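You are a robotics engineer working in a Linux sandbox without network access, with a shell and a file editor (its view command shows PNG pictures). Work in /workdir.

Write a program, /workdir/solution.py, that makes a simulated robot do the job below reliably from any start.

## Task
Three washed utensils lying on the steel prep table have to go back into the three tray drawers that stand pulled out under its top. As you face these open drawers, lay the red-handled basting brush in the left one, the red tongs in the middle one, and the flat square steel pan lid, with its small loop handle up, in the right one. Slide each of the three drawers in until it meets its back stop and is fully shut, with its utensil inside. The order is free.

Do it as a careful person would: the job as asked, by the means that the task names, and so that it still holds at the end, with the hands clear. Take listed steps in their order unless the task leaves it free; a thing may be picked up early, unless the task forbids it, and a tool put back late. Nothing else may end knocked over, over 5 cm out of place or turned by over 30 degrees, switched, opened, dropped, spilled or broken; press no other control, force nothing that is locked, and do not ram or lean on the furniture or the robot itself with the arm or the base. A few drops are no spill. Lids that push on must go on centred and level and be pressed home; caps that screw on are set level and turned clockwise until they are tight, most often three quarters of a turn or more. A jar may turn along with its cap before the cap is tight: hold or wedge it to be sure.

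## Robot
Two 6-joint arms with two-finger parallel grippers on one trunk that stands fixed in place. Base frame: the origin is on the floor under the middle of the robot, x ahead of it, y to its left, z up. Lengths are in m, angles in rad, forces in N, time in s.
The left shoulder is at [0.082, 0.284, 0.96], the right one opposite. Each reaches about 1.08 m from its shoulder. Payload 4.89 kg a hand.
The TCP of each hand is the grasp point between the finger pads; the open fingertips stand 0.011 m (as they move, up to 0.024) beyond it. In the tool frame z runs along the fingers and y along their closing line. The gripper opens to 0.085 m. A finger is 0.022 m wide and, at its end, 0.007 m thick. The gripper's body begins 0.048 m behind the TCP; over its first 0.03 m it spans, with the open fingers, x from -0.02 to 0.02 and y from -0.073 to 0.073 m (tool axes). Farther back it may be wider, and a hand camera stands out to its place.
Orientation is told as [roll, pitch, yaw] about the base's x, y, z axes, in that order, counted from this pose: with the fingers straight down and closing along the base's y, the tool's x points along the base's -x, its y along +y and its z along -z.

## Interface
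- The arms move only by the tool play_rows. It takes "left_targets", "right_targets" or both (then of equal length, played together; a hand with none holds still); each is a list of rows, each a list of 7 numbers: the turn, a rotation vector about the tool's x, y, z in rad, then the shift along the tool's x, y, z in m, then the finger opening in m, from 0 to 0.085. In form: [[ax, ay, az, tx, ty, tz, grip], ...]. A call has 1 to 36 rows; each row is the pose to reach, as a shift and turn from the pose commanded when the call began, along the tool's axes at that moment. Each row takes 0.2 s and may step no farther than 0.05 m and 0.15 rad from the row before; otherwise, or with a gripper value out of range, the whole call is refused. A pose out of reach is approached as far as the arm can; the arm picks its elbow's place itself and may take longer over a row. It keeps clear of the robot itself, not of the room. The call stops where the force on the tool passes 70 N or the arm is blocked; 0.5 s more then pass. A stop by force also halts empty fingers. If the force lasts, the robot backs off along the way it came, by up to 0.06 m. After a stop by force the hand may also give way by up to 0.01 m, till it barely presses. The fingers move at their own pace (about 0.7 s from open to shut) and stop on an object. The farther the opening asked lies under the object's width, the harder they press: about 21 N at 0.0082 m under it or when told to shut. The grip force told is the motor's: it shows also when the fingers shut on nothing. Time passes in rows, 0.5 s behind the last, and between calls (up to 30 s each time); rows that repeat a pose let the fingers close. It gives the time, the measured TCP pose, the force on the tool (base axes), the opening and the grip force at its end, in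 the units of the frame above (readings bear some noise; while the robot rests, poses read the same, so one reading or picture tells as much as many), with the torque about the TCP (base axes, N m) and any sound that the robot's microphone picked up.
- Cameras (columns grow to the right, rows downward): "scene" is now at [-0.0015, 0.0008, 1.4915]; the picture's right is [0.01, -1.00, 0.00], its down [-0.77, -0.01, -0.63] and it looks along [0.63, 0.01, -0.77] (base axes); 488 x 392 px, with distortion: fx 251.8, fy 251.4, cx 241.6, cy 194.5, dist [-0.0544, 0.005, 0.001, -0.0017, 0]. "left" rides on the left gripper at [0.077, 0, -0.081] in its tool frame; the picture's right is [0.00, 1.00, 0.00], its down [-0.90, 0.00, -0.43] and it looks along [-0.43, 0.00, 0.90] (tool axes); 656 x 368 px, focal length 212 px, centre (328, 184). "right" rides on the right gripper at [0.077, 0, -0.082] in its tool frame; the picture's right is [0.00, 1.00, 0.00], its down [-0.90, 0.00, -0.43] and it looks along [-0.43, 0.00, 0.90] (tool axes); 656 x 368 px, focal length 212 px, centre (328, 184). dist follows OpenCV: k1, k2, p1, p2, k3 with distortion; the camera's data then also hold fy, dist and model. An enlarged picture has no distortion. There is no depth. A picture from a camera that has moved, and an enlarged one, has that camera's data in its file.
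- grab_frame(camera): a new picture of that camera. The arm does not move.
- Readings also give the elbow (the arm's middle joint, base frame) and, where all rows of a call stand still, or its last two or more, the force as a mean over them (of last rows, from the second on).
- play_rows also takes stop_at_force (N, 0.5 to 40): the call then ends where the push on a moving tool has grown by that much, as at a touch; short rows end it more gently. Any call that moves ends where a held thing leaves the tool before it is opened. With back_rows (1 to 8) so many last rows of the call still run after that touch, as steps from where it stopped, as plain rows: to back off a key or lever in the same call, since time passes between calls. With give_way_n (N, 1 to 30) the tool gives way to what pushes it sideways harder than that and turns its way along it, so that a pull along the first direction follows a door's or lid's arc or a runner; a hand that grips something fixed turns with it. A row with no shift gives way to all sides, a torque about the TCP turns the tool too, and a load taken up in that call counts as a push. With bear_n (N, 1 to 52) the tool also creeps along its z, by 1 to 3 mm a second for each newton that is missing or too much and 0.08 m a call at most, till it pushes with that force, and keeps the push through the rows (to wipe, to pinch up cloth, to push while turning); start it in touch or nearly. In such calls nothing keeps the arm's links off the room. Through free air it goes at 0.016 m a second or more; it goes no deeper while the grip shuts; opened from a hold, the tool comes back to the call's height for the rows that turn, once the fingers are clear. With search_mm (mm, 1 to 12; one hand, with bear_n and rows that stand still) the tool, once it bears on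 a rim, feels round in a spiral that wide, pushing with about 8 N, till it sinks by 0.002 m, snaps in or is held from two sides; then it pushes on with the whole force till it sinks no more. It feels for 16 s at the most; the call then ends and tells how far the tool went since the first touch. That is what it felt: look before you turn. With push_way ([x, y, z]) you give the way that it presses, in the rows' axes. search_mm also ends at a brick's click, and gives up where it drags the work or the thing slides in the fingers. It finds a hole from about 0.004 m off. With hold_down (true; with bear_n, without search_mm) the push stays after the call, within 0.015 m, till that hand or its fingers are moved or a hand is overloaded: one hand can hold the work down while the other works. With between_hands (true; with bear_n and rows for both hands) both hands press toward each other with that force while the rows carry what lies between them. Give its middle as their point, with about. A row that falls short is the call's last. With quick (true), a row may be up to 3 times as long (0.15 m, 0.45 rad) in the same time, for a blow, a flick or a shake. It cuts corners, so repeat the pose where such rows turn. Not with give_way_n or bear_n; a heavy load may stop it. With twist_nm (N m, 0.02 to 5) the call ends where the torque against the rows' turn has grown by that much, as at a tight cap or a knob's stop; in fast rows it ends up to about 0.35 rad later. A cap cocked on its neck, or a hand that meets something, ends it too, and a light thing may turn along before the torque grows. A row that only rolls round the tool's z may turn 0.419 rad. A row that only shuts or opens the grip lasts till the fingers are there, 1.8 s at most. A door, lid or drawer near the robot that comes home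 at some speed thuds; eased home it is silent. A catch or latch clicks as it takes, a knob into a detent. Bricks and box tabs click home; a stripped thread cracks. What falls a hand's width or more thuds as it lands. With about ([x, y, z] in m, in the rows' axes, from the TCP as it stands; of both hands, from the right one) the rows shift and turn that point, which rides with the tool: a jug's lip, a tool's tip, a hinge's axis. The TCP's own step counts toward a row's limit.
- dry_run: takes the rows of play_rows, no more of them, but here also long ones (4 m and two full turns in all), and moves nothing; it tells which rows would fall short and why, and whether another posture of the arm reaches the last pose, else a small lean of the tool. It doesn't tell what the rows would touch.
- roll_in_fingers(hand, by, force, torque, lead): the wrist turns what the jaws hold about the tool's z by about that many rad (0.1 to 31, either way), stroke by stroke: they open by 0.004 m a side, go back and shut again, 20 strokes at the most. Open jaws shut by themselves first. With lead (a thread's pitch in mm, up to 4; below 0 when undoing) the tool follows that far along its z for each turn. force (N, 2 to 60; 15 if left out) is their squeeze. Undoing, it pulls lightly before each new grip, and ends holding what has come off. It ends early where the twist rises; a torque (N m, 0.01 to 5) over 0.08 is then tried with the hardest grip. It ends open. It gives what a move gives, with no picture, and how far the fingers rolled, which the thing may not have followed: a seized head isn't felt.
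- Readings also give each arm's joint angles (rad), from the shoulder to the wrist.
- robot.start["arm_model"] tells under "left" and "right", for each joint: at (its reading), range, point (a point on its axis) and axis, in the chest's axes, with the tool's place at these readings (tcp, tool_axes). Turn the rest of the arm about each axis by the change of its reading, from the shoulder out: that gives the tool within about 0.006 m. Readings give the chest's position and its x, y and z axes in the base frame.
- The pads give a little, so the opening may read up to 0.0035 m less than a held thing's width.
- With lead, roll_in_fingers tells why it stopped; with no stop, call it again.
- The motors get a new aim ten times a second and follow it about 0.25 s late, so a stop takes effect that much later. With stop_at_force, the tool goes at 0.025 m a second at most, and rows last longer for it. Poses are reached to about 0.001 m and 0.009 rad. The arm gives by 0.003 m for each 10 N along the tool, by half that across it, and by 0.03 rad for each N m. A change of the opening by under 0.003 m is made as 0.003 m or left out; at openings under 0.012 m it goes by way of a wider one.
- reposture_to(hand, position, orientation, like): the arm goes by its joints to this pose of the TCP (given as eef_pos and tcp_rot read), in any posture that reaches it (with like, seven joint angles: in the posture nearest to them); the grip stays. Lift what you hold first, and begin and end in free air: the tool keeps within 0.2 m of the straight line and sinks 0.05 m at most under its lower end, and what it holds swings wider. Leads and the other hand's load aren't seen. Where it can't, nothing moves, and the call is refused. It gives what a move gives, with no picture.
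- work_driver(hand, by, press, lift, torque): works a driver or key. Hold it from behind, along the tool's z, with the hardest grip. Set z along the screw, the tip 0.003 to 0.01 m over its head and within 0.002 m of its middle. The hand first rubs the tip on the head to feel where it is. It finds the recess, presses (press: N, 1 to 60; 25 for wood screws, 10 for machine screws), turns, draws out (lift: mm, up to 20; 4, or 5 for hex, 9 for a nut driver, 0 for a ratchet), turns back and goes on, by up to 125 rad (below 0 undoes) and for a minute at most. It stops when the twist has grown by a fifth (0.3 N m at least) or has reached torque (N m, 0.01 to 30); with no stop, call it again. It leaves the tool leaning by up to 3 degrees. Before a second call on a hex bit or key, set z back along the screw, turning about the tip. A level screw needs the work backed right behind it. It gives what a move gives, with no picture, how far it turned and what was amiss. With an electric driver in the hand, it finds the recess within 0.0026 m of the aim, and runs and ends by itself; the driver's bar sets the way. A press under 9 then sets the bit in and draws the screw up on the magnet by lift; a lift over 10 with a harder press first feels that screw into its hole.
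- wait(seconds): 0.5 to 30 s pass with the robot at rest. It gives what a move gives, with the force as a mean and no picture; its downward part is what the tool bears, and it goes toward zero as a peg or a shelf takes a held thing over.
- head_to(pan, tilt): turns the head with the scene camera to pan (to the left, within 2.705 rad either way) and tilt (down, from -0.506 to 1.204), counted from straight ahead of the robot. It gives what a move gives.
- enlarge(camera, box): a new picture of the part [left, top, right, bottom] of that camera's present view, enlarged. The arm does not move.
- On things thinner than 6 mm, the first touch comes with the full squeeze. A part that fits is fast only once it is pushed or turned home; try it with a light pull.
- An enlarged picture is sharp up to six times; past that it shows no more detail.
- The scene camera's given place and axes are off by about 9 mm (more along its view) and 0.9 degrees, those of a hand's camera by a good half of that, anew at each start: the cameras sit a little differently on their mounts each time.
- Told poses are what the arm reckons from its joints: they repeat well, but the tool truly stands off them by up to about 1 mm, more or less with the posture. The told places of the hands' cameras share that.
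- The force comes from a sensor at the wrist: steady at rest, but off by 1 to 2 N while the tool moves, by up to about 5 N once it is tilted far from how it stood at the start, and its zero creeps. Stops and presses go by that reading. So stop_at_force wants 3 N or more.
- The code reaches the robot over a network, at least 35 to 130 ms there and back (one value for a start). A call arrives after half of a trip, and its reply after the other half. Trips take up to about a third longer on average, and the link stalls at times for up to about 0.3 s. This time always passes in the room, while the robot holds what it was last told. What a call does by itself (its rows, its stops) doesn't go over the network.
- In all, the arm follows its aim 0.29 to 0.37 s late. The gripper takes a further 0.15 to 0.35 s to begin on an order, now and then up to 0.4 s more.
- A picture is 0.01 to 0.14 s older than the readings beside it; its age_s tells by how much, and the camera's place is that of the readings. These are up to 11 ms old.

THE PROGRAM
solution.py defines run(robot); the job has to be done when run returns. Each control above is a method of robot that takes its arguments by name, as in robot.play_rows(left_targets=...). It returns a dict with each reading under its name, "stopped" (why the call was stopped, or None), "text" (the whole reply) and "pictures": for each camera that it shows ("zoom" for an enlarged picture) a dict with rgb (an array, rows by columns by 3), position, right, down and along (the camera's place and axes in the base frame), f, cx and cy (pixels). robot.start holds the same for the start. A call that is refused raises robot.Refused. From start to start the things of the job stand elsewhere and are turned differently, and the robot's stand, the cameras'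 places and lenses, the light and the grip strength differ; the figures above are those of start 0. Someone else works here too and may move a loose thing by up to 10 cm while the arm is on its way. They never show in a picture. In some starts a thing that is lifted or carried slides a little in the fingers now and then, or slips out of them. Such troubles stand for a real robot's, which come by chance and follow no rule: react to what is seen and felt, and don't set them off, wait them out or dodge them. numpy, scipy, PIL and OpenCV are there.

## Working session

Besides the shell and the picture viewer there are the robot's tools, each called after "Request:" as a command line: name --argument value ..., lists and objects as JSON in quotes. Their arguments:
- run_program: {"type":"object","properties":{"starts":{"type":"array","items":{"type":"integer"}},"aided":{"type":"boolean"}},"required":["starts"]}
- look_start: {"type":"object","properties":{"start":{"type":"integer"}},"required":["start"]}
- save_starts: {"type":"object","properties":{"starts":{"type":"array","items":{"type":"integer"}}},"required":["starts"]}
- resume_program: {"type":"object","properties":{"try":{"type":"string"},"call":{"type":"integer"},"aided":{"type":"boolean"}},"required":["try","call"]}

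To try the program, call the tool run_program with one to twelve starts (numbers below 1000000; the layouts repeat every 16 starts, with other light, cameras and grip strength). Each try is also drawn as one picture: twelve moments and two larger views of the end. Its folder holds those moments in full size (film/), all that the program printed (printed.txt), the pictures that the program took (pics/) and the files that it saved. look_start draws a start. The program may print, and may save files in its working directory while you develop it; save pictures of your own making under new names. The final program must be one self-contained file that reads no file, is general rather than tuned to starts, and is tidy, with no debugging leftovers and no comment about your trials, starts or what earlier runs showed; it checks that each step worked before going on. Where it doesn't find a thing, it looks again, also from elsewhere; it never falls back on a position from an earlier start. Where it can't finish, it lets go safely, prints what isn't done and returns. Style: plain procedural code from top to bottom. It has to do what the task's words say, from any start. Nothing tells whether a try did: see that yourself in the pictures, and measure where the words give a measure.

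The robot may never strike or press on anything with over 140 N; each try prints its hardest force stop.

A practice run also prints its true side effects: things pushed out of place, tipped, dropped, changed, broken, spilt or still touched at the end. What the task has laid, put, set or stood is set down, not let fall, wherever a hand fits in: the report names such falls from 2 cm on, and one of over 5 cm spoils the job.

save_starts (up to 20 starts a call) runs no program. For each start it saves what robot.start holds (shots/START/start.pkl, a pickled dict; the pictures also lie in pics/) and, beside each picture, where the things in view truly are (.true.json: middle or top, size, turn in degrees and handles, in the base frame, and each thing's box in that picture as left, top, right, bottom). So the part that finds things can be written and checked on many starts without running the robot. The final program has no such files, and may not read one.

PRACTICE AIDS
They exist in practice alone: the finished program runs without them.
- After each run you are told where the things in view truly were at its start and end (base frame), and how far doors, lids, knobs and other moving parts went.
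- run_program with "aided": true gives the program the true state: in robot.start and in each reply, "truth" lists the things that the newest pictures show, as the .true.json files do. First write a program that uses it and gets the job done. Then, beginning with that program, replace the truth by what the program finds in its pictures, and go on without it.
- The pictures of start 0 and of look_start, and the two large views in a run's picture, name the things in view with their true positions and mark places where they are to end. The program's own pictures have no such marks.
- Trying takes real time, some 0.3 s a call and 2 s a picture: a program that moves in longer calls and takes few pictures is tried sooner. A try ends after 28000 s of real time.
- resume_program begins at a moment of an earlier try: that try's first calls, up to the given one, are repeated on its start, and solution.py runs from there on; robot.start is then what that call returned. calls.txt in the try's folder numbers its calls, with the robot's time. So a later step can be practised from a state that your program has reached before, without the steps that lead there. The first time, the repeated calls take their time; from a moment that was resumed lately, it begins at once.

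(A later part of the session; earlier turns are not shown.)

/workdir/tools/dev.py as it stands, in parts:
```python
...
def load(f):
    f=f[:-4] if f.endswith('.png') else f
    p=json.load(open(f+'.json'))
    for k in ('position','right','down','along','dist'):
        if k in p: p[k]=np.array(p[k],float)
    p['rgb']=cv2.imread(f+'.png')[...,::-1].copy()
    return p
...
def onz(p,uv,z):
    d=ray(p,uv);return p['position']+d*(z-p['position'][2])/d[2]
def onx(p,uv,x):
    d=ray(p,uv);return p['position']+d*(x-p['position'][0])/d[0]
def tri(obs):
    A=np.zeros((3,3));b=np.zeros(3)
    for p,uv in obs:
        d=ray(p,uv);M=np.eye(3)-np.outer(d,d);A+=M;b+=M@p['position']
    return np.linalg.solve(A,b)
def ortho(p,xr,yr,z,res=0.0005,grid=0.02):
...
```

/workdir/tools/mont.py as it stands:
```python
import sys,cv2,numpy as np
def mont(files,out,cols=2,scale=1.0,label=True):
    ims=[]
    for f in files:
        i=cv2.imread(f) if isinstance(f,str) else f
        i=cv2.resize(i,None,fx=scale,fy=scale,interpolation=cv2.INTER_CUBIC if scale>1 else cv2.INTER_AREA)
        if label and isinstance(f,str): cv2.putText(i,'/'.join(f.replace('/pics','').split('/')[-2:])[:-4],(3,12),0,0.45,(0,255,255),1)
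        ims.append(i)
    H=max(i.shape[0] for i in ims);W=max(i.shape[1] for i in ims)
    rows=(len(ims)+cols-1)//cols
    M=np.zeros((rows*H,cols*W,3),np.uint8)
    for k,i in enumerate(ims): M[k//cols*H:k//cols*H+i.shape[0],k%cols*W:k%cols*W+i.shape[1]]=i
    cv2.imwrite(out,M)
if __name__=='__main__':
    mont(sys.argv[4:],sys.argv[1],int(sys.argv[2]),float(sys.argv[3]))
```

View /workdir/views/a.png

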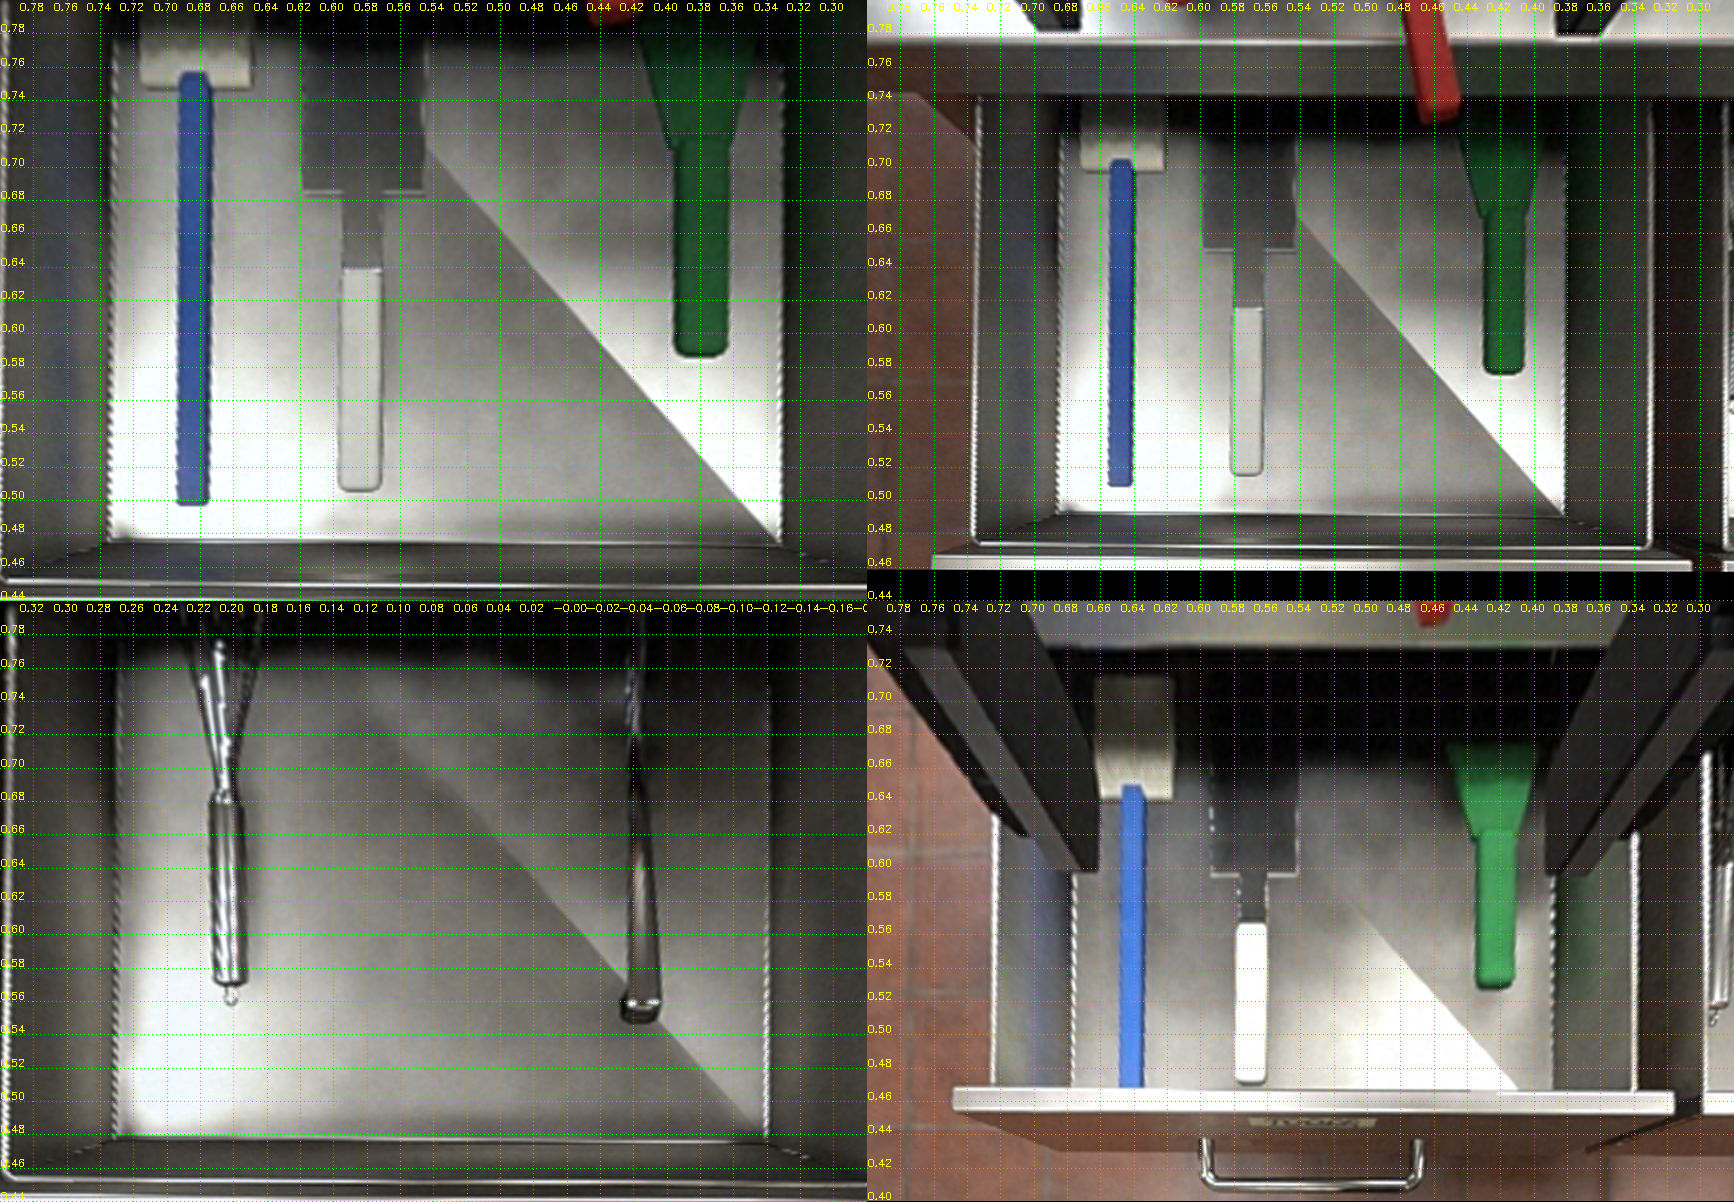

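```bash
cd /workdir; cat > /tmp/a.py <<'E'
import sys;sys.path.insert(0,'tools')
from dev import *
np.set_printoptions(precision=3,suppress=True)
P='runs/003_start13/pics/';Q='runs/002_start13/pics/'
O=np.array([0.73,0.079,0])
def T(p): p=dict(p);p['position']=p['position']-O;return p
s=T(load(Q+'005_scene'))
cv2.imwrite('views/a.png',ortho(s,(-0.1,0.65),(-1.25,0.95),0.88,0.0013,0.1))
b=T(load(P+'013_left'));print('corner',onz(b,(579,141),0.88), onz(b,(520,240),0.88))
zl=T(load(Q+'006_zoom'));l9=T(load(Q+'009_left'));l17=T(load(Q+'017_left'))
print('mw handle low',tri([(zl,((1168-853)/1.3,123/1.3)),(l9,(357/1.3,376/1.3)),(l17,(370/1.3,(803-478)/1.3))]))
print('mw bottom',onx(zl,((958-853)/1.3,138/1.3),0.294),onx(zl,((1287-853)/1.3,133/1.3),0.294),'top',onx(s,(32/1.3,112/1.3),0.294),onx(s,(195/1.3,108/1.3),0.294))
print('platform',onz(s,(244,377),0.797)+O)
print('shelf',onx(T(load(P+'006_scene')),(244,96),0.45),onx(T(load(P+'006_scene')),(244,96),0.6))
print('toaster top',onx(s,(450/1.3,115/1.3),0.43),'sealer top',onx(s,(552/1.3,112/1.3),0.27),'cooker',onx(s,(265/1.3,62/1.3),0.5))
print('spinner rim',onx(s,(335/1.3,197/1.3),0.025),'post',onx(s,(337/1.3,160/1.3),0.04))
E
python3 /tmp/a.py
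```

```text
corner [0.005 0.759 0.88 ] [0.156 0.747 0.88 ]
mw handle low [0.227 0.428 0.947]
mw bottom [0.294 0.776 0.878] [0.294 0.302 0.886] top [0.294 0.767 1.137] [0.294 0.268 1.137]
platform [ 0.155 -0.006  0.797]
shelf [ 0.45  -0.088  1.549] [ 0.6   -0.089  1.55 ]
toaster top [ 0.43  -0.538  1.066] sealer top [ 0.27  -0.777  1.144] cooker [0.5   0.078 1.209]
spinner rim [ 0.025 -0.133  1.004] post [ 0.04  -0.135  1.101]
```

View /workdir/views/a.png

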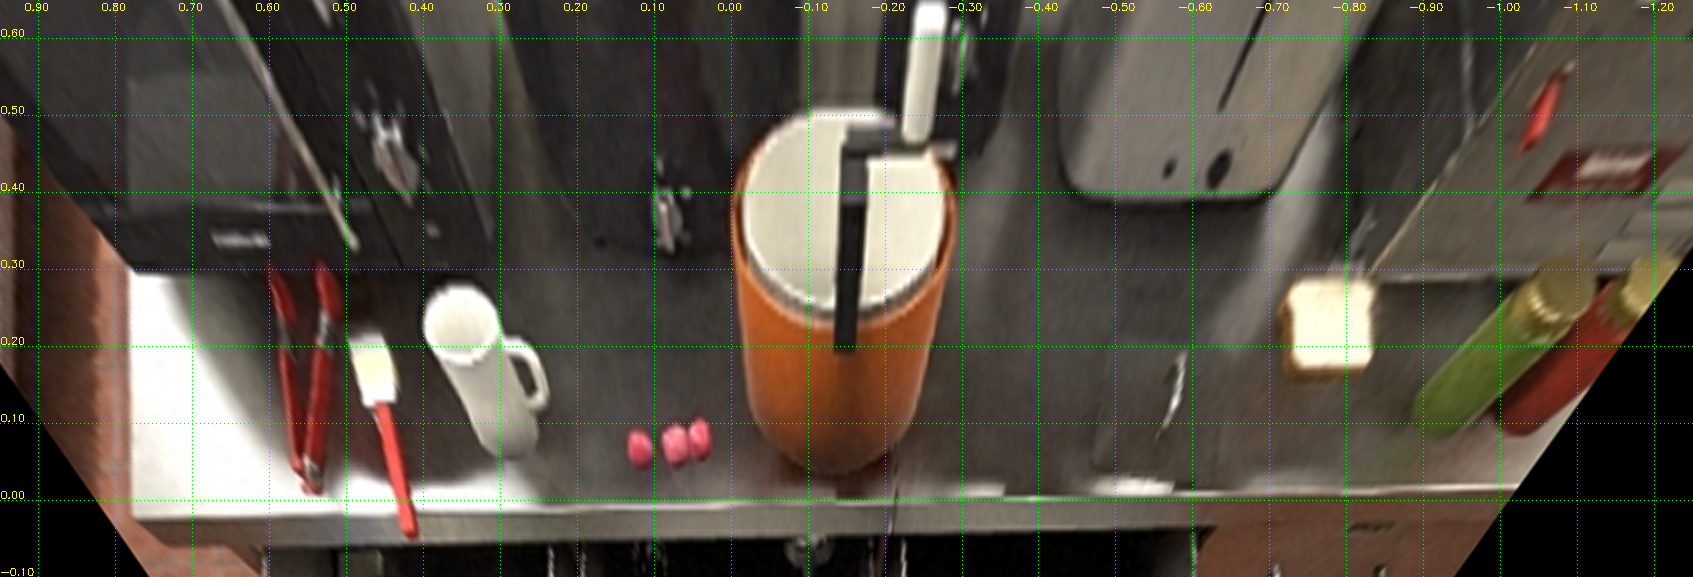

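```bash
cd /workdir; mkdir -p src
cat > src/a_model.py <<'E'
"""Lay the brush, the tongs and the pan lid in their drawers, then shut the drawers.

All planning is done in the table frame: its origin is on the floor under the table's front
edge, at the middle drawer; x points into the table, y to the left, z up.
A hand pose is [x, y, z, yaw, roll, pitch]; a positive pitch points the fingers forward.
"""
import itertools

import cv2
import numpy as np
from scipy.optimize import minimize
from scipy.spatial.transform import Rotation

# ---------------------------------------------------------------- the work station

TOP_Z, UNDER_Z, TRAY_Z, RIM_Z, FRONT_TOP_Z = 0.88, 0.84, 0.719, 0.82, 0.835
TABLE_LEFT = 0.75
DRAWER_Y = {"left": 0.457, "middle": 0.0, "right": -0.457}
DRAWER_OUT = 0.30
SHUT_FRONT_X = 0.024
TRAY_HALF = 0.2

# Solids are rounded boxes: x, y and z ranges, and a radius added all round.
TABLE_SOLID = (0.0, 0.8, -1.6, TABLE_LEFT, UNDER_Z, TOP_Z, 0)
FIXTURES = [
    (0.03, 0.8, -1.6, -0.68, 0.68, UNDER_Z, 0),      # the next drawer, which stays shut
    (-0.02, 0.03, -1.1, -0.8, 0.75, 0.77, 0),        # its handle
    (0.29, 0.7, 0.28, 0.77, 0.895, 1.15, 0),         # microwave
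    (0.25, 0.29, 0.42, 0.44, 0.95, 1.11, 0.005),     # its handle
    (0.275, 0.29, 0.315, 0.36, 0.95, 1.10, 0),       # its dials
    (0.45, 0.45, 0.085, 0.085, 0.8, 1.2, 0.17),      # cooker
    (0.37, 0.7, -0.72, -0.15, TOP_Z, 1.09, 0),       # toaster and blender
    (0.24, 0.7, -1.3, -0.80, TOP_Z, 1.17, 0),        # vacuum sealer
    (0.05, 0.15, -1.1, -0.87, TOP_Z, 1.01, 0),       # jars
    (0.145, 0.255, -0.835, -0.722, TOP_Z, 0.895, 0),  # bread
    (0.14, 0.14, -0.149, -0.149, 0.94, 1.0, 0.117),  # salad spinner
    (0.015, 0.08, -0.215, -0.13, 0.98, 1.14, 0),     # its crank
    (0.04, 0.085, 0.003, 0.113, TOP_Z, 0.912, 0),    # radishes
    (0.10, 0.10, 0.27, 0.27, 0.89, 0.96, 0.042),     # mug
    (0.10, 0.10, 0.205, 0.24, 0.905, 0.955, 0.008),  # its handle
]
# One drawer as it stands shut, y counted from its middle.
DRAWER_SOLIDS = [
    (SHUT_FRONT_X, 0.044, -0.216, 0.216, 0.70, FRONT_TOP_Z, 0),
    (-0.012, 0.024, -0.068, 0.068, 0.76, 0.76, 0.006),
    (0.04, 0.49, 0.198, 0.204, 0.71, RIM_Z, 0),
    (0.04, 0.49, -0.204, -0.198, 0.71, RIM_Z, 0),
]
TRAY_SOLID = (0.04, 0.49, -TRAY_HALF, TRAY_HALF, 0.70, TRAY_Z, 0)
DRAWER_CONTENTS = {
    "left": [
        (0.155, 0.28, -0.167, -0.133, TRAY_Z, 0.739, 0),   # scraper
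        (0.28, 0.365, -0.19, -0.11, TRAY_Z, 0.733, 0),
        (0.075, 0.255, 0.037, 0.063, TRAY_Z, 0.738, 0),    # turner
        (0.255, 0.435, 0.013, 0.087, TRAY_Z, 0.726, 0),
        (0.067, 0.415, 0.12, 0.185, TRAY_Z, 0.732, 0),     # spatula
    ],
    "middle": [
        (0.125, 0.27, 0.117, 0.143, TRAY_Z, 0.747, 0),     # whisk
        (0.29, 0.39, 0.13, 0.13, 0.745, 0.745, 0.028),
        (0.115, 0.33, -0.132, -0.108, TRAY_Z, 0.755, 0),   # ladle
        (0.33, 0.425, -0.161, -0.079, TRAY_Z, 0.806, 0),
    ],
    "right": [],
}

# ---------------------------------------------------------------- the three utensils
# Each lies on z = 0 of its own frame, with x along its length. It is modelled by balls.


def ball_row(start, end, count, radius):
    return np.c_[np.linspace(start, end, count), np.full(count, radius)]


def tongs_balls(spread):
    arms = [ball_row([-0.09, s * 0.006, 0.015], [0.15, s * spread, 0.015], 12, 0.006) for s in (1, -1)]
    return np.vstack(arms + [ball_row([-0.118, 0, 0.015], [-0.105, 0, 0.015], 2, 0.012)])


BRUSH_BALLS = np.vstack([ball_row([-0.112, 0, 0.007], [0.04, 0, 0.007], 9, 0.009)]
                        + [ball_row([0.056, s, 0.007], [0.113, s, 0.007], 4, 0.008) for s in (0.016, -0.016)])
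LID_BALLS = np.array([[x, y, 0.004, 0.004] for x in np.linspace(-0.083, 0.083, 5)
                      for y in np.linspace(-0.076, 0.076, 5)])

# spots: where along x it may be gripped, the best first; reach_to: how far over its support
# the lowest finger corner ends; width: the least and the most that the closed hand then reads.
THINGS = {
    "brush": dict(drawer="left", hand="left", balls=BRUSH_BALLS, held=BRUSH_BALLS,
                  spots=(0.005, -0.015, 0.025, -0.035), grip_z=0.007, reach_to=0.002,
                  opening=0.042, width=(0.011, 0.024), max_roll=0),
    "tongs": dict(drawer="middle", hand="left", balls=tongs_balls(0.035), held=tongs_balls(0.02),
                  spots=(0.0, -0.02, 0.02, -0.04), grip_z=0.015, reach_to=0.003,
                  opening=0.064, width=(0.008, 0.045), max_roll=0),
    "lid": dict(drawer="right", hand="right", balls=LID_BALLS, held=LID_BALLS,
                spots=(0.0,), grip_z=0.031, reach_to=0.012,
                opening=0.036, width=(0.002, 0.014), max_roll=45),
}

# ---------------------------------------------------------------- the robot

SHOULDER = np.array([0.06, 0.42, 0.96])   # of the left arm; the right arm mirrors it
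UPPER_ARM, FOREARM, WRIST_SIDE, WRIST_LINK, HAND_LENGTH = 0.425, 0.392, 0.134, 0.1, 0.242
FINGERS_DOWN = np.diag([-1.0, 1.0, -1.0])
ELBOW_RANGE = (0.25, 2.6)
LAST_JOINT_LIMIT = 3.0


def wrap(angle):
    return (angle + np.pi) % (2 * np.pi) - np.pi


def turn_z(angle):
    c, s = np.cos(angle), np.sin(angle)
    return np.array([[c, -s, 0], [s, c, 0], [0, 0, 1]])


def axes_of(poses):
    """The tool's axes, as matrix columns, for hand poses."""
    angles = np.asarray(poses)[..., 3:] * [1, 1, -1]
    matrices = Rotation.from_euler("ZXY", angles.reshape(-1, 3)).as_matrix() @ FINGERS_DOWN
    return matrices.reshape(angles.shape + (3,))


def tip_length(opening):
    """How far the fingertips stand beyond the TCP."""
    return np.interp(opening, [0, 0.02, 0.04, 0.06, 0.085], [0.0243, 0.0243, 0.0226, 0.019, 0.011])


def finger_corners(opening):
    return np.array([[x, s * (opening / 2 + d), tip_length(opening), 0]
                     for x in (-0.011, 0.011) for s in (1, -1) for d in (0, 0.007)])


def hand_balls(opening):
    """Balls that cover the hand, its camera and the box opposite, in the tool frame."""
    half, tip = opening / 2, tip_length(opening)
    fingers = [[[0, s * (half + 0.002), tip - 0.022, 0.011], [0, s * (half + 0.014), tip - 0.05, 0.018],
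                [0, s * (0.05 + half / 6), -0.075, 0.018]] for s in (1, -1)]
    body = [[0, 0, -0.07, 0.024], [0.083, 0, -0.094, 0.022], [0.055, 0, -0.11, 0.013],
            [-0.043, 0, -0.088, 0.02], [-0.043, 0, -0.112, 0.02]]
    return np.vstack([finger_corners(opening), *fingers, body, ball_row([0, 0, -0.11], [0, 0, -0.265], 6, 0.041)])


def solve_arm(table, hand, poses):
    """Inverse kinematics for an array of poses.

    Gives which poses are in reach, the last joint's angle, and balls that cover wrist and forearm.
    """
    mirror = np.array([1, 1 if hand == "left" else -1, 1])
    to_arm = mirror[:, None] * turn_z(table[2])
    offset = mirror * [table[0], table[1], 0] - SHOULDER
    axes = to_arm @ axes_of(poses)
    tool_x, tool_z = axes[..., 0], axes[..., 2]
    outer = poses[..., :3] @ to_arm.T + offset - HAND_LENGTH * tool_z
    radius = np.maximum(np.hypot(outer[..., 0], outer[..., 1]), WRIST_SIDE)
    swing = np.arctan2(outer[..., 1], outer[..., 0]) + np.arcsin(WRIST_SIDE / radius)
    ahead = np.stack([np.cos(swing), np.sin(swing), 0 * swing], -1)
    side = np.cross([0, 0, 1], ahead)
    link = np.cross(tool_z, side)
    bend = np.linalg.norm(link, axis=-1)
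    link /= np.maximum(bend, 1e-6)[..., None]
    inner = outer - WRIST_LINK * link
    out, up = np.sum(inner * ahead, -1), inner[..., 2]
    cosine = (out ** 2 + up ** 2 - UPPER_ARM ** 2 - FOREARM ** 2) / (2 * UPPER_ARM * FOREARM)
    elbow = np.arccos(np.clip(cosine, -1, 1))
    lean = np.arctan2(out, up) - np.arctan2(FOREARM * np.sin(elbow), UPPER_ARM + FOREARM * np.cos(elbow))
    last = np.arctan2(np.sum(tool_x * np.cross(tool_z, link), -1), -np.sum(tool_x * link, -1))
    reached = ((elbow > ELBOW_RANGE[0]) & (elbow < ELBOW_RANGE[1]) & (bend > 0.45) & (out > 0.22)
               & (np.abs(last) < LAST_JOINT_LIMIT))
    wrist = inner + 0.127 * side
    joint = UPPER_ARM * (np.sin(lean)[..., None] * ahead + np.cos(lean)[..., None] * [0, 0, 1]) - 0.007 * side
    centres = [inner + 0.05 * link, inner, inner - 0.02 * link, inner + 0.06 * side, wrist + 0.02 * side]
    centres += [wrist + share * (joint - wrist) for share in (0, 0.15, 0.3, 0.45, 0.6)]
    return reached, last, (np.stack(centres, -2) - offset) @ to_arm


ARM_RADIUS = 0.044

E
cat > src/b_plan.py <<'E'
# ---------------------------------------------------------------- clearance


def place_balls(balls, place):
    """The balls of a thing that lies at place = [x, y, z, yaw]."""
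    return np.c_[balls[:, :3] @ turn_z(place[3]).T + place[:3], balls[:, 3]]


def drawer_solids(job, drawer, solids):
    x, y = -job["out"][drawer], DRAWER_Y[drawer]
    return [np.add(solid, [x, x, y, y, 0, 0, 0]) for solid in solids]


def obstacles(job, but=None, supports=True):
    """All solids, without the thing `but`; without the table top and tray floors unless `supports`."""
    solids = FIXTURES + ([TABLE_SOLID] if supports else [])
    for drawer in DRAWER_Y:
        parts = DRAWER_SOLIDS + DRAWER_CONTENTS[drawer] + ([TRAY_SOLID] if supports else [])
        solids += drawer_solids(job, drawer, parts)
    for name, place in job["places"].items():
        if name != but:
            solids += [(x, x, y, y, z, z, r) for x, y, z, r in place_balls(THINGS[name]["balls"], place)]
    return np.array(solids)


def gap_to(solids, centres, radii, enough=0.05):
    """The least distance of each set of balls to the solids, counted up to `enough`."""
    gaps = np.full(centres.shape[:-1], enough)
    flat = centres.reshape(-1, 3)
    reach = enough + np.max(radii) + solids[:, 6:]
    near = np.all((solids[:, 0:6:2] - reach < flat.max(0)) & (solids[:, 1:6:2] + reach > flat.min(0)), 1)
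    x, y, z = np.moveaxis(centres, -1, 0).astype(np.float32, order="C")
    for x0, x1, y0, y1, z0, z1, r in solids[near].astype(np.float32):
        square = (x - x.clip(x0, x1)) ** 2 + (y - y.clip(y0, y1)) ** 2 + (z - z.clip(z0, z1)) ** 2
        gaps = np.minimum(gaps, np.sqrt(square) - r - radii)
    return gaps.min(-1)


def carried(poses, balls):
    """Where the centres of balls given in the tool frame are at these poses."""
    return poses[..., None, :3] + balls[:, :3] @ np.swapaxes(axes_of(poses), -1, -2)


def clearance(job, hand, poses, balls, solids):
    """The clearance of the arm and of the balls that ride on its hand; -1 where out of reach."""
    reached, _, arm = solve_arm(job["table"], hand, poses)
    gaps = np.full(reached.shape, -1.0)
    if reached.any():
        gaps[reached] = np.minimum(gap_to(solids, carried(poses[reached], balls), balls[:, 3]),
                                   gap_to(solids, arm[reached], ARM_RADIUS) - 0.005)
    return gaps


def unwind(job, hand, poses):
    """The same poses with the yaw wound as the arm's last joint has to take it."""
    poses = np.array(poses, float)
    sign = 1 if hand == "left" else -1
    last = solve_arm(job["table"], hand, poses)[1]
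    poses[..., 3] = sign * last + wrap(poses[..., 3] - sign * last)
    return poses


def sample_path(points, step=0.015, turn=0.08):
    """Poses along straight lines through the points, without the first."""
    poses = []
    for a, b in zip(points, points[1:]):
        count = int(max(np.linalg.norm(b[:3] - a[:3]) / step, np.linalg.norm(b[3:] - a[3:]) / turn)) + 1
        poses.append(np.linspace(a, b, count + 1)[1:])
    return np.vstack(poses)


def path_clearance(job, hand, points, balls, solids):
    return clearance(job, hand, sample_path(points), balls, solids).min()


def find_way(job, hand, start, goal, balls, solids, wanted=0.025):
    """A clear way between two poses: straight, or round through the air in front of the table.

    Gives its clearance and its points.
    """
    ends = clearance(job, hand, np.array([start, goal]), balls, solids)
    wanted = min(wanted, ends[ends > -1].min(initial=1) - 0.002)
    ways = [[start, goal]]
    for rise, back in itertools.product((0, 0.03, 0.07, 0.14, 0.22), (-0.1, -0.14, -0.2, -0.28, -0.38)):
        height = max(min(start[2], goal[2]), TOP_Z + 0.04) + rise
        first, second = start.copy(), goal.copy()
        for point in (first, second):
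            point[0], point[2] = min(point[0], back), max(point[2], height)
        lifted = np.r_[start[:2], first[2], start[3:]]
        over = np.r_[goal[:2], second[2], goal[3:]]
        upright = [np.r_[point[:4], 0, 0] for point in (first, second)]
        ways += [[start, first, second, goal], [start, lifted, first, second, over, goal],
                 [start, first, np.r_[first[:3], second[3:]], second, goal],
                 [start, first, np.r_[second[:3], first[3:]], second, goal]]
        if job["holding"][hand] is None:
            ways += [[start, first, *upright, second, goal], [start, *upright, goal]]
    best = (-1.0, None)
    for way in ways:
        gap = path_clearance(job, hand, way, balls, solids)
        if gap > best[0]:
            best = (gap, way)
        if gap >= wanted:
            break
    return best


# ---------------------------------------------------------------- planning a pick and a lay


def backed_off(poses, distance):
    """The poses drawn back along the fingers."""
    poses = np.array(poses, float)
    poses[..., :3] -= distance * axes_of(poses)[..., 2]
    return poses


def raised(poses, height):
    return np.asarray(poses) + [0, 0, height, 0, 0, 0]


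def grasp_options(job, name, hand):
    """Clear grasps of the thing where it lies, the most comfortable first."""
    thing, place = THINGS[name], job["places"][name]
    rolls = np.radians(np.arange(-thing["max_roll"], thing["max_roll"] + 1, 7.5))
    options = np.array(list(itertools.product(
        thing["spots"], (0, np.pi), np.radians([0, 12, -12, 24, -24]), rolls, np.radians(np.arange(-50, 51, 5)))))
    spot, flip, skew, roll, pitch = options.T
    zero = np.zeros(len(options))
    poses = np.c_[place[:3] + np.c_[spot, zero, zero + thing["grip_z"]] @ turn_z(place[3]).T,
                  place[3] + flip + skew, roll, pitch]
    along = axes_of(poses)[..., 2]
    corners = np.vstack([finger_corners(thing["opening"]), finger_corners(thing["width"][0])])
    sink = carried(poses, corners)[..., 2].min(1) - place[2] - thing["reach_to"]
    poses[:, :3] += along * np.minimum(sink / -along[:, 2], -0.008)[:, None]
    poses = unwind(job, hand, poses)
    balls = hand_balls(thing["opening"])
    track = np.stack([poses, backed_off(poses, 0.03), backed_off(poses, 0.07), raised(poses, 0.03)], 1)
    gap = np.minimum(clearance(job, hand, track, balls, obstacles(job, name, supports=False)).min(1),
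                     clearance(job, hand, poses, balls[balls[:, 2] < -0.02], obstacles(job, name)))
    tilt = np.arccos(-along[:, 2])
    cost = (tilt + 2 * np.maximum(tilt - 0.5, 0) + 2 * np.abs(skew) + 0.3 * np.abs(roll)
            + 8 * np.abs(spot - thing["spots"][0]) + 50 * np.maximum(0.016 - gap, 0)
            + 0.05 * np.abs(poses[:, 3]))
    order = [i for i in np.argsort(cost) if gap[i] > 0.003 and tilt[i] < 0.92]
    return [dict(pose=poses[i], skew=skew[i], spot=spot[i], cost=cost[i]) for i in order]


def held_balls(name, place, grasp):
    """The thing's balls in the tool frame, once the closing fingers have squared it up."""
    yaw = place[3] + grasp["skew"]
    shift = (turn_z(place[3]) - turn_z(yaw)) @ [grasp["spot"], 0, 0]
    balls = place_balls(THINGS[name]["held"], np.r_[place[:3] + shift, yaw])
    balls[:, :3] = (balls[:, :3] - grasp["pose"][:3]) @ axes_of(grasp["pose"])
    return balls


def lay_plan(job, name, hand, hold):
    """How to bring a held thing through the drawer's opening and down on a free part of the tray.

    `hold` has the balls of the thing in the tool frame, and the hand's roll, pitch and height over
    the support with which the thing lies level. Gives the cost and the poses over the opening,
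    under the table's edge, over the spot and on the spot, or None.
    """
    thing = THINGS[name]
    middle = DRAWER_Y[thing["drawer"]]
    solids, sides = obstacles(job, name), obstacles(job, name, supports=False)
    sides = np.vstack([sides, TABLE_SOLID])
    loaded = np.vstack([hand_balls(thing["width"][1]), hold["balls"]])
    tilt = np.hypot(*hold["tilt"])
    best = None
    for relief in np.radians([0, 8, 16, 24]):
        if relief > tilt or (best and best[0] < 3 * relief + 0.2):
            break
        lean = hold["tilt"] * (1 - relief / max(tilt, 1e-6))
        drop = -carried(np.r_[0, 0, 0, 0, lean], hold["balls"])[:, 2].min()
        low, level = TRAY_Z + hold["height"], TRAY_Z + 0.048 + drop
        high = max(FRONT_TOP_Z + 0.04 + drop, TOP_Z + 0.01 + hold["height"])

        def grid(xs, ys, z):
            yaws = np.radians(np.arange(-180, 180, 10))
            return unwind(job, hand, [[x, middle + y, z, yaw, *lean] for x, y, yaw in itertools.product(xs, ys, yaws)])

        spots = grid(np.arange(-0.14, -0.03, 0.02), np.arange(-0.06, 0.061, 0.02), low)
        lying = spots.copy()
        lying[:, 4:] = hold["tilt"]
        spot_gap = np.minimum.reduce([
            clearance(job, hand, spots, hand_balls(thing["opening"]), sides),
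            gap_to(sides, carried(lying, hold["balls"]), hold["balls"][:, 3]),
            clearance(job, hand, raised(spots, level - low), loaded, sides)])
        spot_cost = 60 * np.maximum(0.03 - spot_gap, 0) + 0.15 * np.abs(np.sin(2 * spots[:, 3]))
        spots, spot_cost = spots[spot_gap > 0.008], spot_cost[spot_gap > 0.008]
        if not len(spots):
            continue
        gates = grid(np.arange(-0.18, -0.05, 0.015), np.arange(-0.09, 0.091, 0.03), level)
        shaft = np.stack([raised(gates, share * (high - level)) for share in np.linspace(0, 1, 6)], 1)
        gate_gap = clearance(job, hand, shaft, loaded, sides).min(1)
        gates, gate_gap = gates[gate_gap > 0.008], gate_gap[gate_gap > 0.008]
        apart = np.abs(gates[:, None] - spots[None])
        cost = (60 * np.maximum(0.03 - gate_gap, 0)[:, None] + spot_cost + 3 * relief
                + apart[..., :2].sum(-1) + 0.15 * apart[..., 3] + 0.02 * np.abs(gates[:, None, 3] - hold["yaw"]))
        for i, j in zip(*np.unravel_index(np.argsort(cost, None)[:40], cost.shape)):
            if best and best[0] <= cost[i, j]:
                break
            over = raised(spots[j], level - low)
            gap = path_clearance(job, hand, [gates[i], over], loaded, solids)
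            total = cost[i, j] + 60 * max(min(0.02, gate_gap[i]) - gap, 0)
            if gap > 0.008 and (not best or total < best[0]):
                best = (total, [raised(gates[i], high - level), gates[i], over, spots[j]])
    return best


def pick_plan(job, name, hand):
    """The grasp that is best for picking the thing and for laying it, or None."""
    place, best, tried = job["places"][name], None, set()
    for grasp in grasp_options(job, name, hand):
        pose = grasp["pose"]
        kind = tuple(np.round(pose[4:] / 0.15)) + (np.cos(pose[3] - place[3]) > 0,)
        if len(tried) >= (6 if best else 20) or (best and grasp["cost"] + 0.35 > best["total"]):
            break
        if kind in tried:
            continue
        tried.add(kind)
        hold = dict(balls=held_balls(name, place, grasp), tilt=pose[4:], height=pose[2] - place[2], yaw=pose[3])
        lay = lay_plan(job, name, hand, hold)
        if lay and (not best or grasp["cost"] + lay[0] < best["total"]):
            best = dict(grasp, hold=hold, lay=lay[1], total=grasp["cost"] + lay[0])
    return best


E
cat > tools/build.py <<'E'
import sys,glob
parts=sorted(glob.glob('/workdir/src/[a-y]_*.py'))+sys.argv[1:]
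open('/workdir/solution.py','w').write('\n'.join(open(p).read().rstrip('\n')+'\n\n' for p in parts).rstrip('\n')+'\n')
E
cat > tools/truths.py <<'E'
import json,numpy as np
def things(s):
    th={}
    for c in ['scene','left','right']:
        for t in json.load(open(f'/workdir/shots/{s%16}/pics/000_{c}.true.json'))['things']: th[t['name']]=t
    return th
def table_of(th):
    t=th['scoop drawer tray']['top'];return np.array([t[0]+0.03,t[1],0.0])
def places_of(th,tb):
    o=np.array([tb[0],tb[1],0]);P={}
    if 'basting brush' in th:
        t=th['basting brush'];P['brush']=np.r_[np.array(t['centre'])-o,np.radians(t['yaw'])];P['brush'][2]=t['foot_top_z'][0]
    if 'tongs' in th:
        t=th['tongs'];y=np.radians(t['yaw']);P['tongs']=np.r_[np.array(t['handles'][0])-o+0.012*np.array([np.cos(y),np.sin(y),0]),y];P['tongs'][2]=t['foot_top_z'][0]
    if 'sixth-size pan lid' in th:
        t=th['sixth-size pan lid'];P['lid']=np.r_[np.array(t['centre'])-o,np.radians(t['yaw'])];P['lid'][2]=t['foot_top_z'][0]
    return P
E
cat > tools/tplan.py <<'E'
import sys,time;sys.path[:0]=['/workdir','/workdir/tools']
from solution import *
from truths import *
np.set_printoptions(precision=3,suppress=True,linewidth=200)
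def f(p): return '[%.3f %.3f %.3f|%4.0f %3.0f %3.0f]'%(*p[:3],*np.degrees(p[3:]))
for s in (map(int,sys.argv[1:]) if sys.argv[1:] else range(16)):
    th=things(s);tb=table_of(th)
    job=dict(table=tb,out={d:0.3 for d in DRAWER_Y},places=places_of(th,tb),holding=dict(left=None,right=None))
    for n in THINGS:
        t=time.time();h=THINGS[n]['hand'];p=pick_plan(job,n,h)
        if not p: print(s,n,'NO PLAN',len(grasp_options(job,n,h)));continue
        job['holding'][h]=n
        w=find_way(job,h,raised(p['pose'],0.03),p['lay'][0],np.vstack([hand_balls(0.02),p['hold']['balls']]),obstacles(job,n))
        print(s,n,f(p['pose']),'sk%3.0f sp%.3f c%.2f t%.2f'%(np.degrees(p['skew']),p['spot'],p['cost'],p['total']),f(p['lay'][1]),f(p['lay'][3]),'way %.3f %s'%(w[0],w[1] and len(w[1])),'%.1fs'%(time.time()-t))
        del job['places'][n]
E
python3 tools/build.py; python3 - <<'E'
import sys;sys.path[:0]=['/workdir']
from solution import *
# check IK against readings
for h,p,q in [('right',[0.7002,-0.4995,0.7511,0,0.007,0.902],-0.309),('left',[0.6009,0.4889,0.9194,0,0,0],-0.374)]:
    print(solve_arm([0,0,0],h,np.array(p))[:2],q)
E
python3 tools/tplan.py
```

```text
(np.True_, np.float64(-0.3031657585384525)) -0.309
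(np.True_, np.float64(-0.37499085072772237)) -0.374
0 brush [0.078 0.460 0.907|  -0   0   5] sk  0 sp0.005 c0.18 t0.74 [-0.135 0.397 0.787|  40   0   5] [-0.100 0.397 0.746|  10   0   5] way 0.018 4 0.8s
0 tongs [0.130 0.521 0.910|  -0   0  20] sk  0 sp0.000 c0.35 t1.16 [-0.135 -0.060 0.803|  60   0  12] [-0.100 -0.020 0.749|   0   0  12] way 0.009 4 2.3s
0 lid [0.130 -0.593 0.919| -10   0  20] sk  0 sp0.000 c0.36 t0.39 [-0.120 -0.517 0.802| -90   0  20] [-0.120 -0.517 0.758| -90   0  20] way 0.030 5 0.2s
1 brush [0.122 0.406 0.907| -18   0   5] sk  0 sp0.005 c0.10 t0.78 [-0.135 0.397 0.787|  40   0   5] [-0.100 0.397 0.746|   0   0   5] way 0.028 5 1.3s
1 tongs [0.134 0.522 0.908|  -0   0   5] sk  0 sp0.000 c0.09 t1.17 [-0.150 -0.030 0.780|  50   0   5] [-0.100 -0.020 0.747|  20   0   5] way 0.014 4 1.6s
1 lid [0.115 -0.552 0.919|  24   0   5] sk  0 sp0.000 c0.11 t0.13 [-0.120 -0.397 0.802|  90   0   5] [-0.120 -0.397 0.758|  90   0   5] way 0.030 5 0.2s
2 brush [0.039 0.350 0.906|  -9   0   0] sk  0 sp-0.035 c0.33 t1.02 [-0.165 0.367 0.786|  40   0   0] [-0.120 0.417 0.745|  -0   0   0] way 0.009 2 1.1s
2 tongs [0.179 0.551 0.909|  16   0  15] sk  0 sp0.000 c0.28 t1.55 [-0.105 0.030 0.798| -60   0   7] [-0.080 0.020 0.748| -20   0   7] way -0.003 4 1.7s
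2 lid [0.088 -0.489 0.919|  -4   0  10] sk  0 sp0.000 c0.18 t0.20 [-0.120 -0.457 0.802|  -0   0  10] [-0.100 -0.457 0.758|   0   0  10] way 0.029 4 0.2s
3 brush [0.099 0.439 0.908| -21   0  10] sk  0 sp0.005 c0.19 t0.71 [-0.135 0.367 0.788|  40   0  10] [-0.100 0.397 0.747|  10   0  10] way 0.027 5 0.7s
3 tongs [0.162 0.647 0.910|  42   0  30] sk  0 sp0.000 c0.61 t1.33 [-0.120 -0.030 0.799|  60   0  22] [-0.060 -0.020 0.749|   0   0  22] way 0.028 4 1.2s
3 lid [0.148 -0.390 0.923| -66  15  15] sk  0 sp0.000 c0.50 t0.51 [-0.120 -0.457 0.806| -90  15  15] [-0.120 -0.457 0.762| -90  15  15] way 0.018 4 0.3s
4 brush [0.054 0.375 0.908|   3   0  10] sk  0 sp-0.015 c0.34 t0.93 [-0.135 0.367 0.788|  50   0  10] [-0.100 0.417 0.747|   0   0  10] way 0.026 5 0.9s
4 tongs [0.093 0.531 0.910|  18   0  25] sk  0 sp0.000 c0.45 t1.20 [-0.135 -0.060 0.803|  60   0  17] [-0.080 -0.020 0.749|  -0   0  17] way 0.029 5 1.1s
4 lid [0.133 -0.525 0.924|  88 -30   0] sk  0 sp0.000 c0.80 t0.81 [-0.120 -0.397 0.807|  90 -30   0] [-0.120 -0.397 0.763|  90 -30   0] way 0.030 4 0.2s
5 brush [0.078 0.410 0.907|  -5   0   5] sk  0 sp0.005 c0.09 t0.65 [-0.135 0.397 0.787|  40   0   5] [-0.100 0.397 0.746|  10   0   5] way 0.028 5 0.5s
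5 tongs [0.131 0.522 0.909|   0   0  15] sk  0 sp0.000 c0.26 t1.18 [-0.135 -0.060 0.803|  60   0   7] [-0.100 -0.020 0.748|  10   0   7] way 0.009 4 1.7s
5 lid [0.118 -0.457 0.920|  52  -7  15] sk  0 sp0.000 c0.38 t0.39 [-0.120 -0.457 0.803|  90  -7  15] [-0.120 -0.457 0.759|  90  -7  15] way 0.030 5 0.2s
6 brush [0.094 0.461 0.908|   0   0  15] sk  0 sp0.025 c0.42 t0.82 [-0.120 0.397 0.788|  40   0  15] [-0.080 0.397 0.747|  10   0  15] way 0.030 6 0.5s
6 tongs [0.172 0.605 0.909|  30   0  35] sk  0 sp0.000 c0.86 t1.56 [-0.120 -0.030 0.799|  60   0  27] [-0.080 0.000 0.748|  20   0  27] way 0.010 4 1.8s
6 lid [0.095 -0.562 0.919|  72  -7   5] sk  0 sp0.000 c0.26 t0.27 [-0.120 -0.397 0.802|  90  -7   5] [-0.120 -0.397 0.758|  90  -7   5] way 0.027 4 0.2s
7 brush [0.128 0.399 0.909|  -4   0  30] sk  0 sp0.005 c0.57 t1.22 [-0.120 0.457 0.806| -50   0  22] [-0.080 0.417 0.748|  -0   0  22] way 0.027 5 1.0s
7 tongs [0.133 0.580 0.909|-149   0 -35] sk  0 sp0.000 c0.96 t1.66 [-0.150 -0.060 0.803|-120   0 -27] [-0.100 0.000 0.748|-180   0 -27] way 0.016 4 1.8s
7 lid [0.105 -0.541 0.924|  53 -22  10] sk  0 sp0.000 c0.59 t0.60 [-0.120 -0.457 0.807|  90 -22  10] [-0.120 -0.457 0.763|  90 -22  10] way 0.030 5 0.2s
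8 brush [0.080 0.460 0.906|   0   0   0] sk  0 sp0.005 c0.00 t0.64 [-0.135 0.397 0.786|  40   0   0] [-0.100 0.397 0.745|  10   0   0] way 0.028 5 1.1s
8 tongs [0.101 0.598 0.907| -20   0   0] sk  0 sp0.000 c0.02 t1.09 [-0.150 -0.030 0.779|  50   0   0] [-0.100 -0.020 0.746|  20   0   0] way 0.026 4 1.1s
8 lid [0.085 -0.488 0.919| -80   0   0] sk  0 sp0.000 c0.07 t0.07 [-0.120 -0.457 0.802| -90   0   0] [-0.120 -0.457 0.758| -90   0   0] way 0.030 4 0.2s
9 brush [0.094 0.410 0.908| -22   0  10] sk  0 sp0.005 c0.19 t0.79 [-0.135 0.397 0.788|  40   0  10] [-0.100 0.397 0.747|  -0   0  10] way 0.026 4 1.1s
9 tongs [0.101 0.620 0.909|-150   0 -10] sk  0 sp0.000 c0.31 t1.07 [-0.150 0.000 0.797| -60   0  -2] [-0.100 0.040 0.748| -20   0  -2] way 0.031 4 2.1s
9 lid [0.108 -0.568 0.921| -74  15   5] sk  0 sp0.000 c0.42 t0.42 [-0.120 -0.457 0.804| -90  15   5] [-0.120 -0.457 0.760| -90  15   5] way 0.027 4 0.2s
10 brush [0.108 0.426 0.906| -15   0   0] sk  0 sp0.005 c0.01 t0.67 [-0.120 0.397 0.786|  40   0   0] [-0.100 0.397 0.745|  -0   0   0] way 0.026 5 0.9s
10 tongs [0.130 0.655 0.909| -18   0  10] sk  0 sp0.020 c0.35 t1.36 [-0.135 0.030 0.781| -50   0  10] [-0.080 0.020 0.748| -10   0  10] way 0.023 4 2.5s
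10 lid [0.148 -0.594 0.920|  27  -7  10] sk  0 sp0.000 c0.28 t0.30 [-0.120 -0.457 0.803|  90  -7  10] [-0.120 -0.457 0.759|  90  -7  10] way 0.030 5 0.2s
11 brush [0.077 0.402 0.907|   6   0   5] sk  0 sp0.005 c0.09 t0.65 [-0.135 0.397 0.787|  40   0   5] [-0.100 0.397 0.746|  10   0   5] way 0.028 5 0.4s
11 tongs [0.093 0.620 0.909| -42   0  15] sk  0 sp0.000 c0.30 t1.23 [-0.135 -0.060 0.803|  60   0   7] [-0.100 -0.020 0.748|  10   0   7] way 0.033 4 1.9s
11 lid [0.138 -0.396 0.922| -84  15  10] sk  0 sp0.000 c0.47 t0.47 [-0.120 -0.517 0.805| -90  15  10] [-0.120 -0.517 0.761| -90  15  10] way 0.022 4 0.2s
12 brush [0.083 0.382 0.908|  -9   0  10] sk  0 sp-0.015 c0.37 t0.96 [-0.135 0.367 0.788|  50   0  10] [-0.100 0.417 0.747|   0   0  10] way 0.026 5 1.6s
12 tongs [0.186 0.561 0.910|  29   0  25] sk  0 sp0.000 c0.46 t1.42 [-0.105 -0.030 0.799|  60   0  17] [-0.080 0.000 0.749|  20   0  17] way -0.002 4 2.5s
12 lid [0.119 -0.403 0.919|  82  -7   0] sk  0 sp0.000 c0.24 t0.24 [-0.120 -0.517 0.802|  90  -7   0] [-0.120 -0.517 0.758|  90  -7   0] way 0.030 4 0.2s
13 brush [0.081 0.420 0.907|  11   0   5] sk  0 sp0.005 c0.10 t0.65 [-0.135 0.397 0.787|  40   0   5] [-0.100 0.397 0.746|  10   0   5] way 0.028 5 0.9s
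13 tongs [0.135 0.521 0.907|   0   0   0] sk  0 sp0.000 c0.00 t1.07 [-0.150 -0.030 0.779|  50   0   0] [-0.100 -0.020 0.746|  20   0   0] way 0.014 4 1.1s
13 lid [0.107 -0.570 0.919| -10   0   0] sk  0 sp0.000 c0.01 t0.01 [-0.120 -0.457 0.802|   0   0   0] [-0.120 -0.457 0.758|   0   0   0] way 0.027 4 0.2s
14 brush [0.020 0.481 0.906|  88   0   0] sk  0 sp0.005 c0.08 t0.72 [-0.135 0.397 0.786|  40   0   0] [-0.100 0.397 0.745|  10   0   0] way 0.014 2 1.0s
14 tongs [0.153 0.646 0.910|  46   0  30] sk-12 sp0.000 c1.03 t1.75 [-0.120 -0.030 0.799|  60   0  22] [-0.060 -0.020 0.749|   0   0  22] way 0.030 4 2.0s
14 lid [0.143 -0.395 0.922| -64  15  10] sk  0 sp0.000 c0.45 t0.46 [-0.120 -0.457 0.805| -90  15  10] [-0.120 -0.457 0.761| -90  15  10] way 0.021 4 0.3s
15 brush [0.070 0.461 0.909|  -0   0  25] sk  0 sp0.005 c0.44 t1.16 [-0.135 0.457 0.805| -50   0  17] [-0.080 0.417 0.748|   0   0  17] way 0.026 4 0.6s
15 tongs [0.079 0.527 0.910|   5   0  30] sk  0 sp-0.040 c0.90 t2.40 [-0.165 0.090 0.836| -50   0  14] [-0.100 0.020 0.749|   0   0  14] way 0.017 4 1.9s
15 lid [0.111 -0.514 0.927|  62 -38  15] sk  0 sp0.000 c1.34 t1.51 [-0.120 -0.457 0.810|  90 -38  15] [-0.100 -0.457 0.766|  90 -38  15] way 0.028 5 0.2s/workdir/solution.py:319: RuntimeWarning: invalid value encountered in arccos
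  tilt = np.arccos(-along[:, 2])
```

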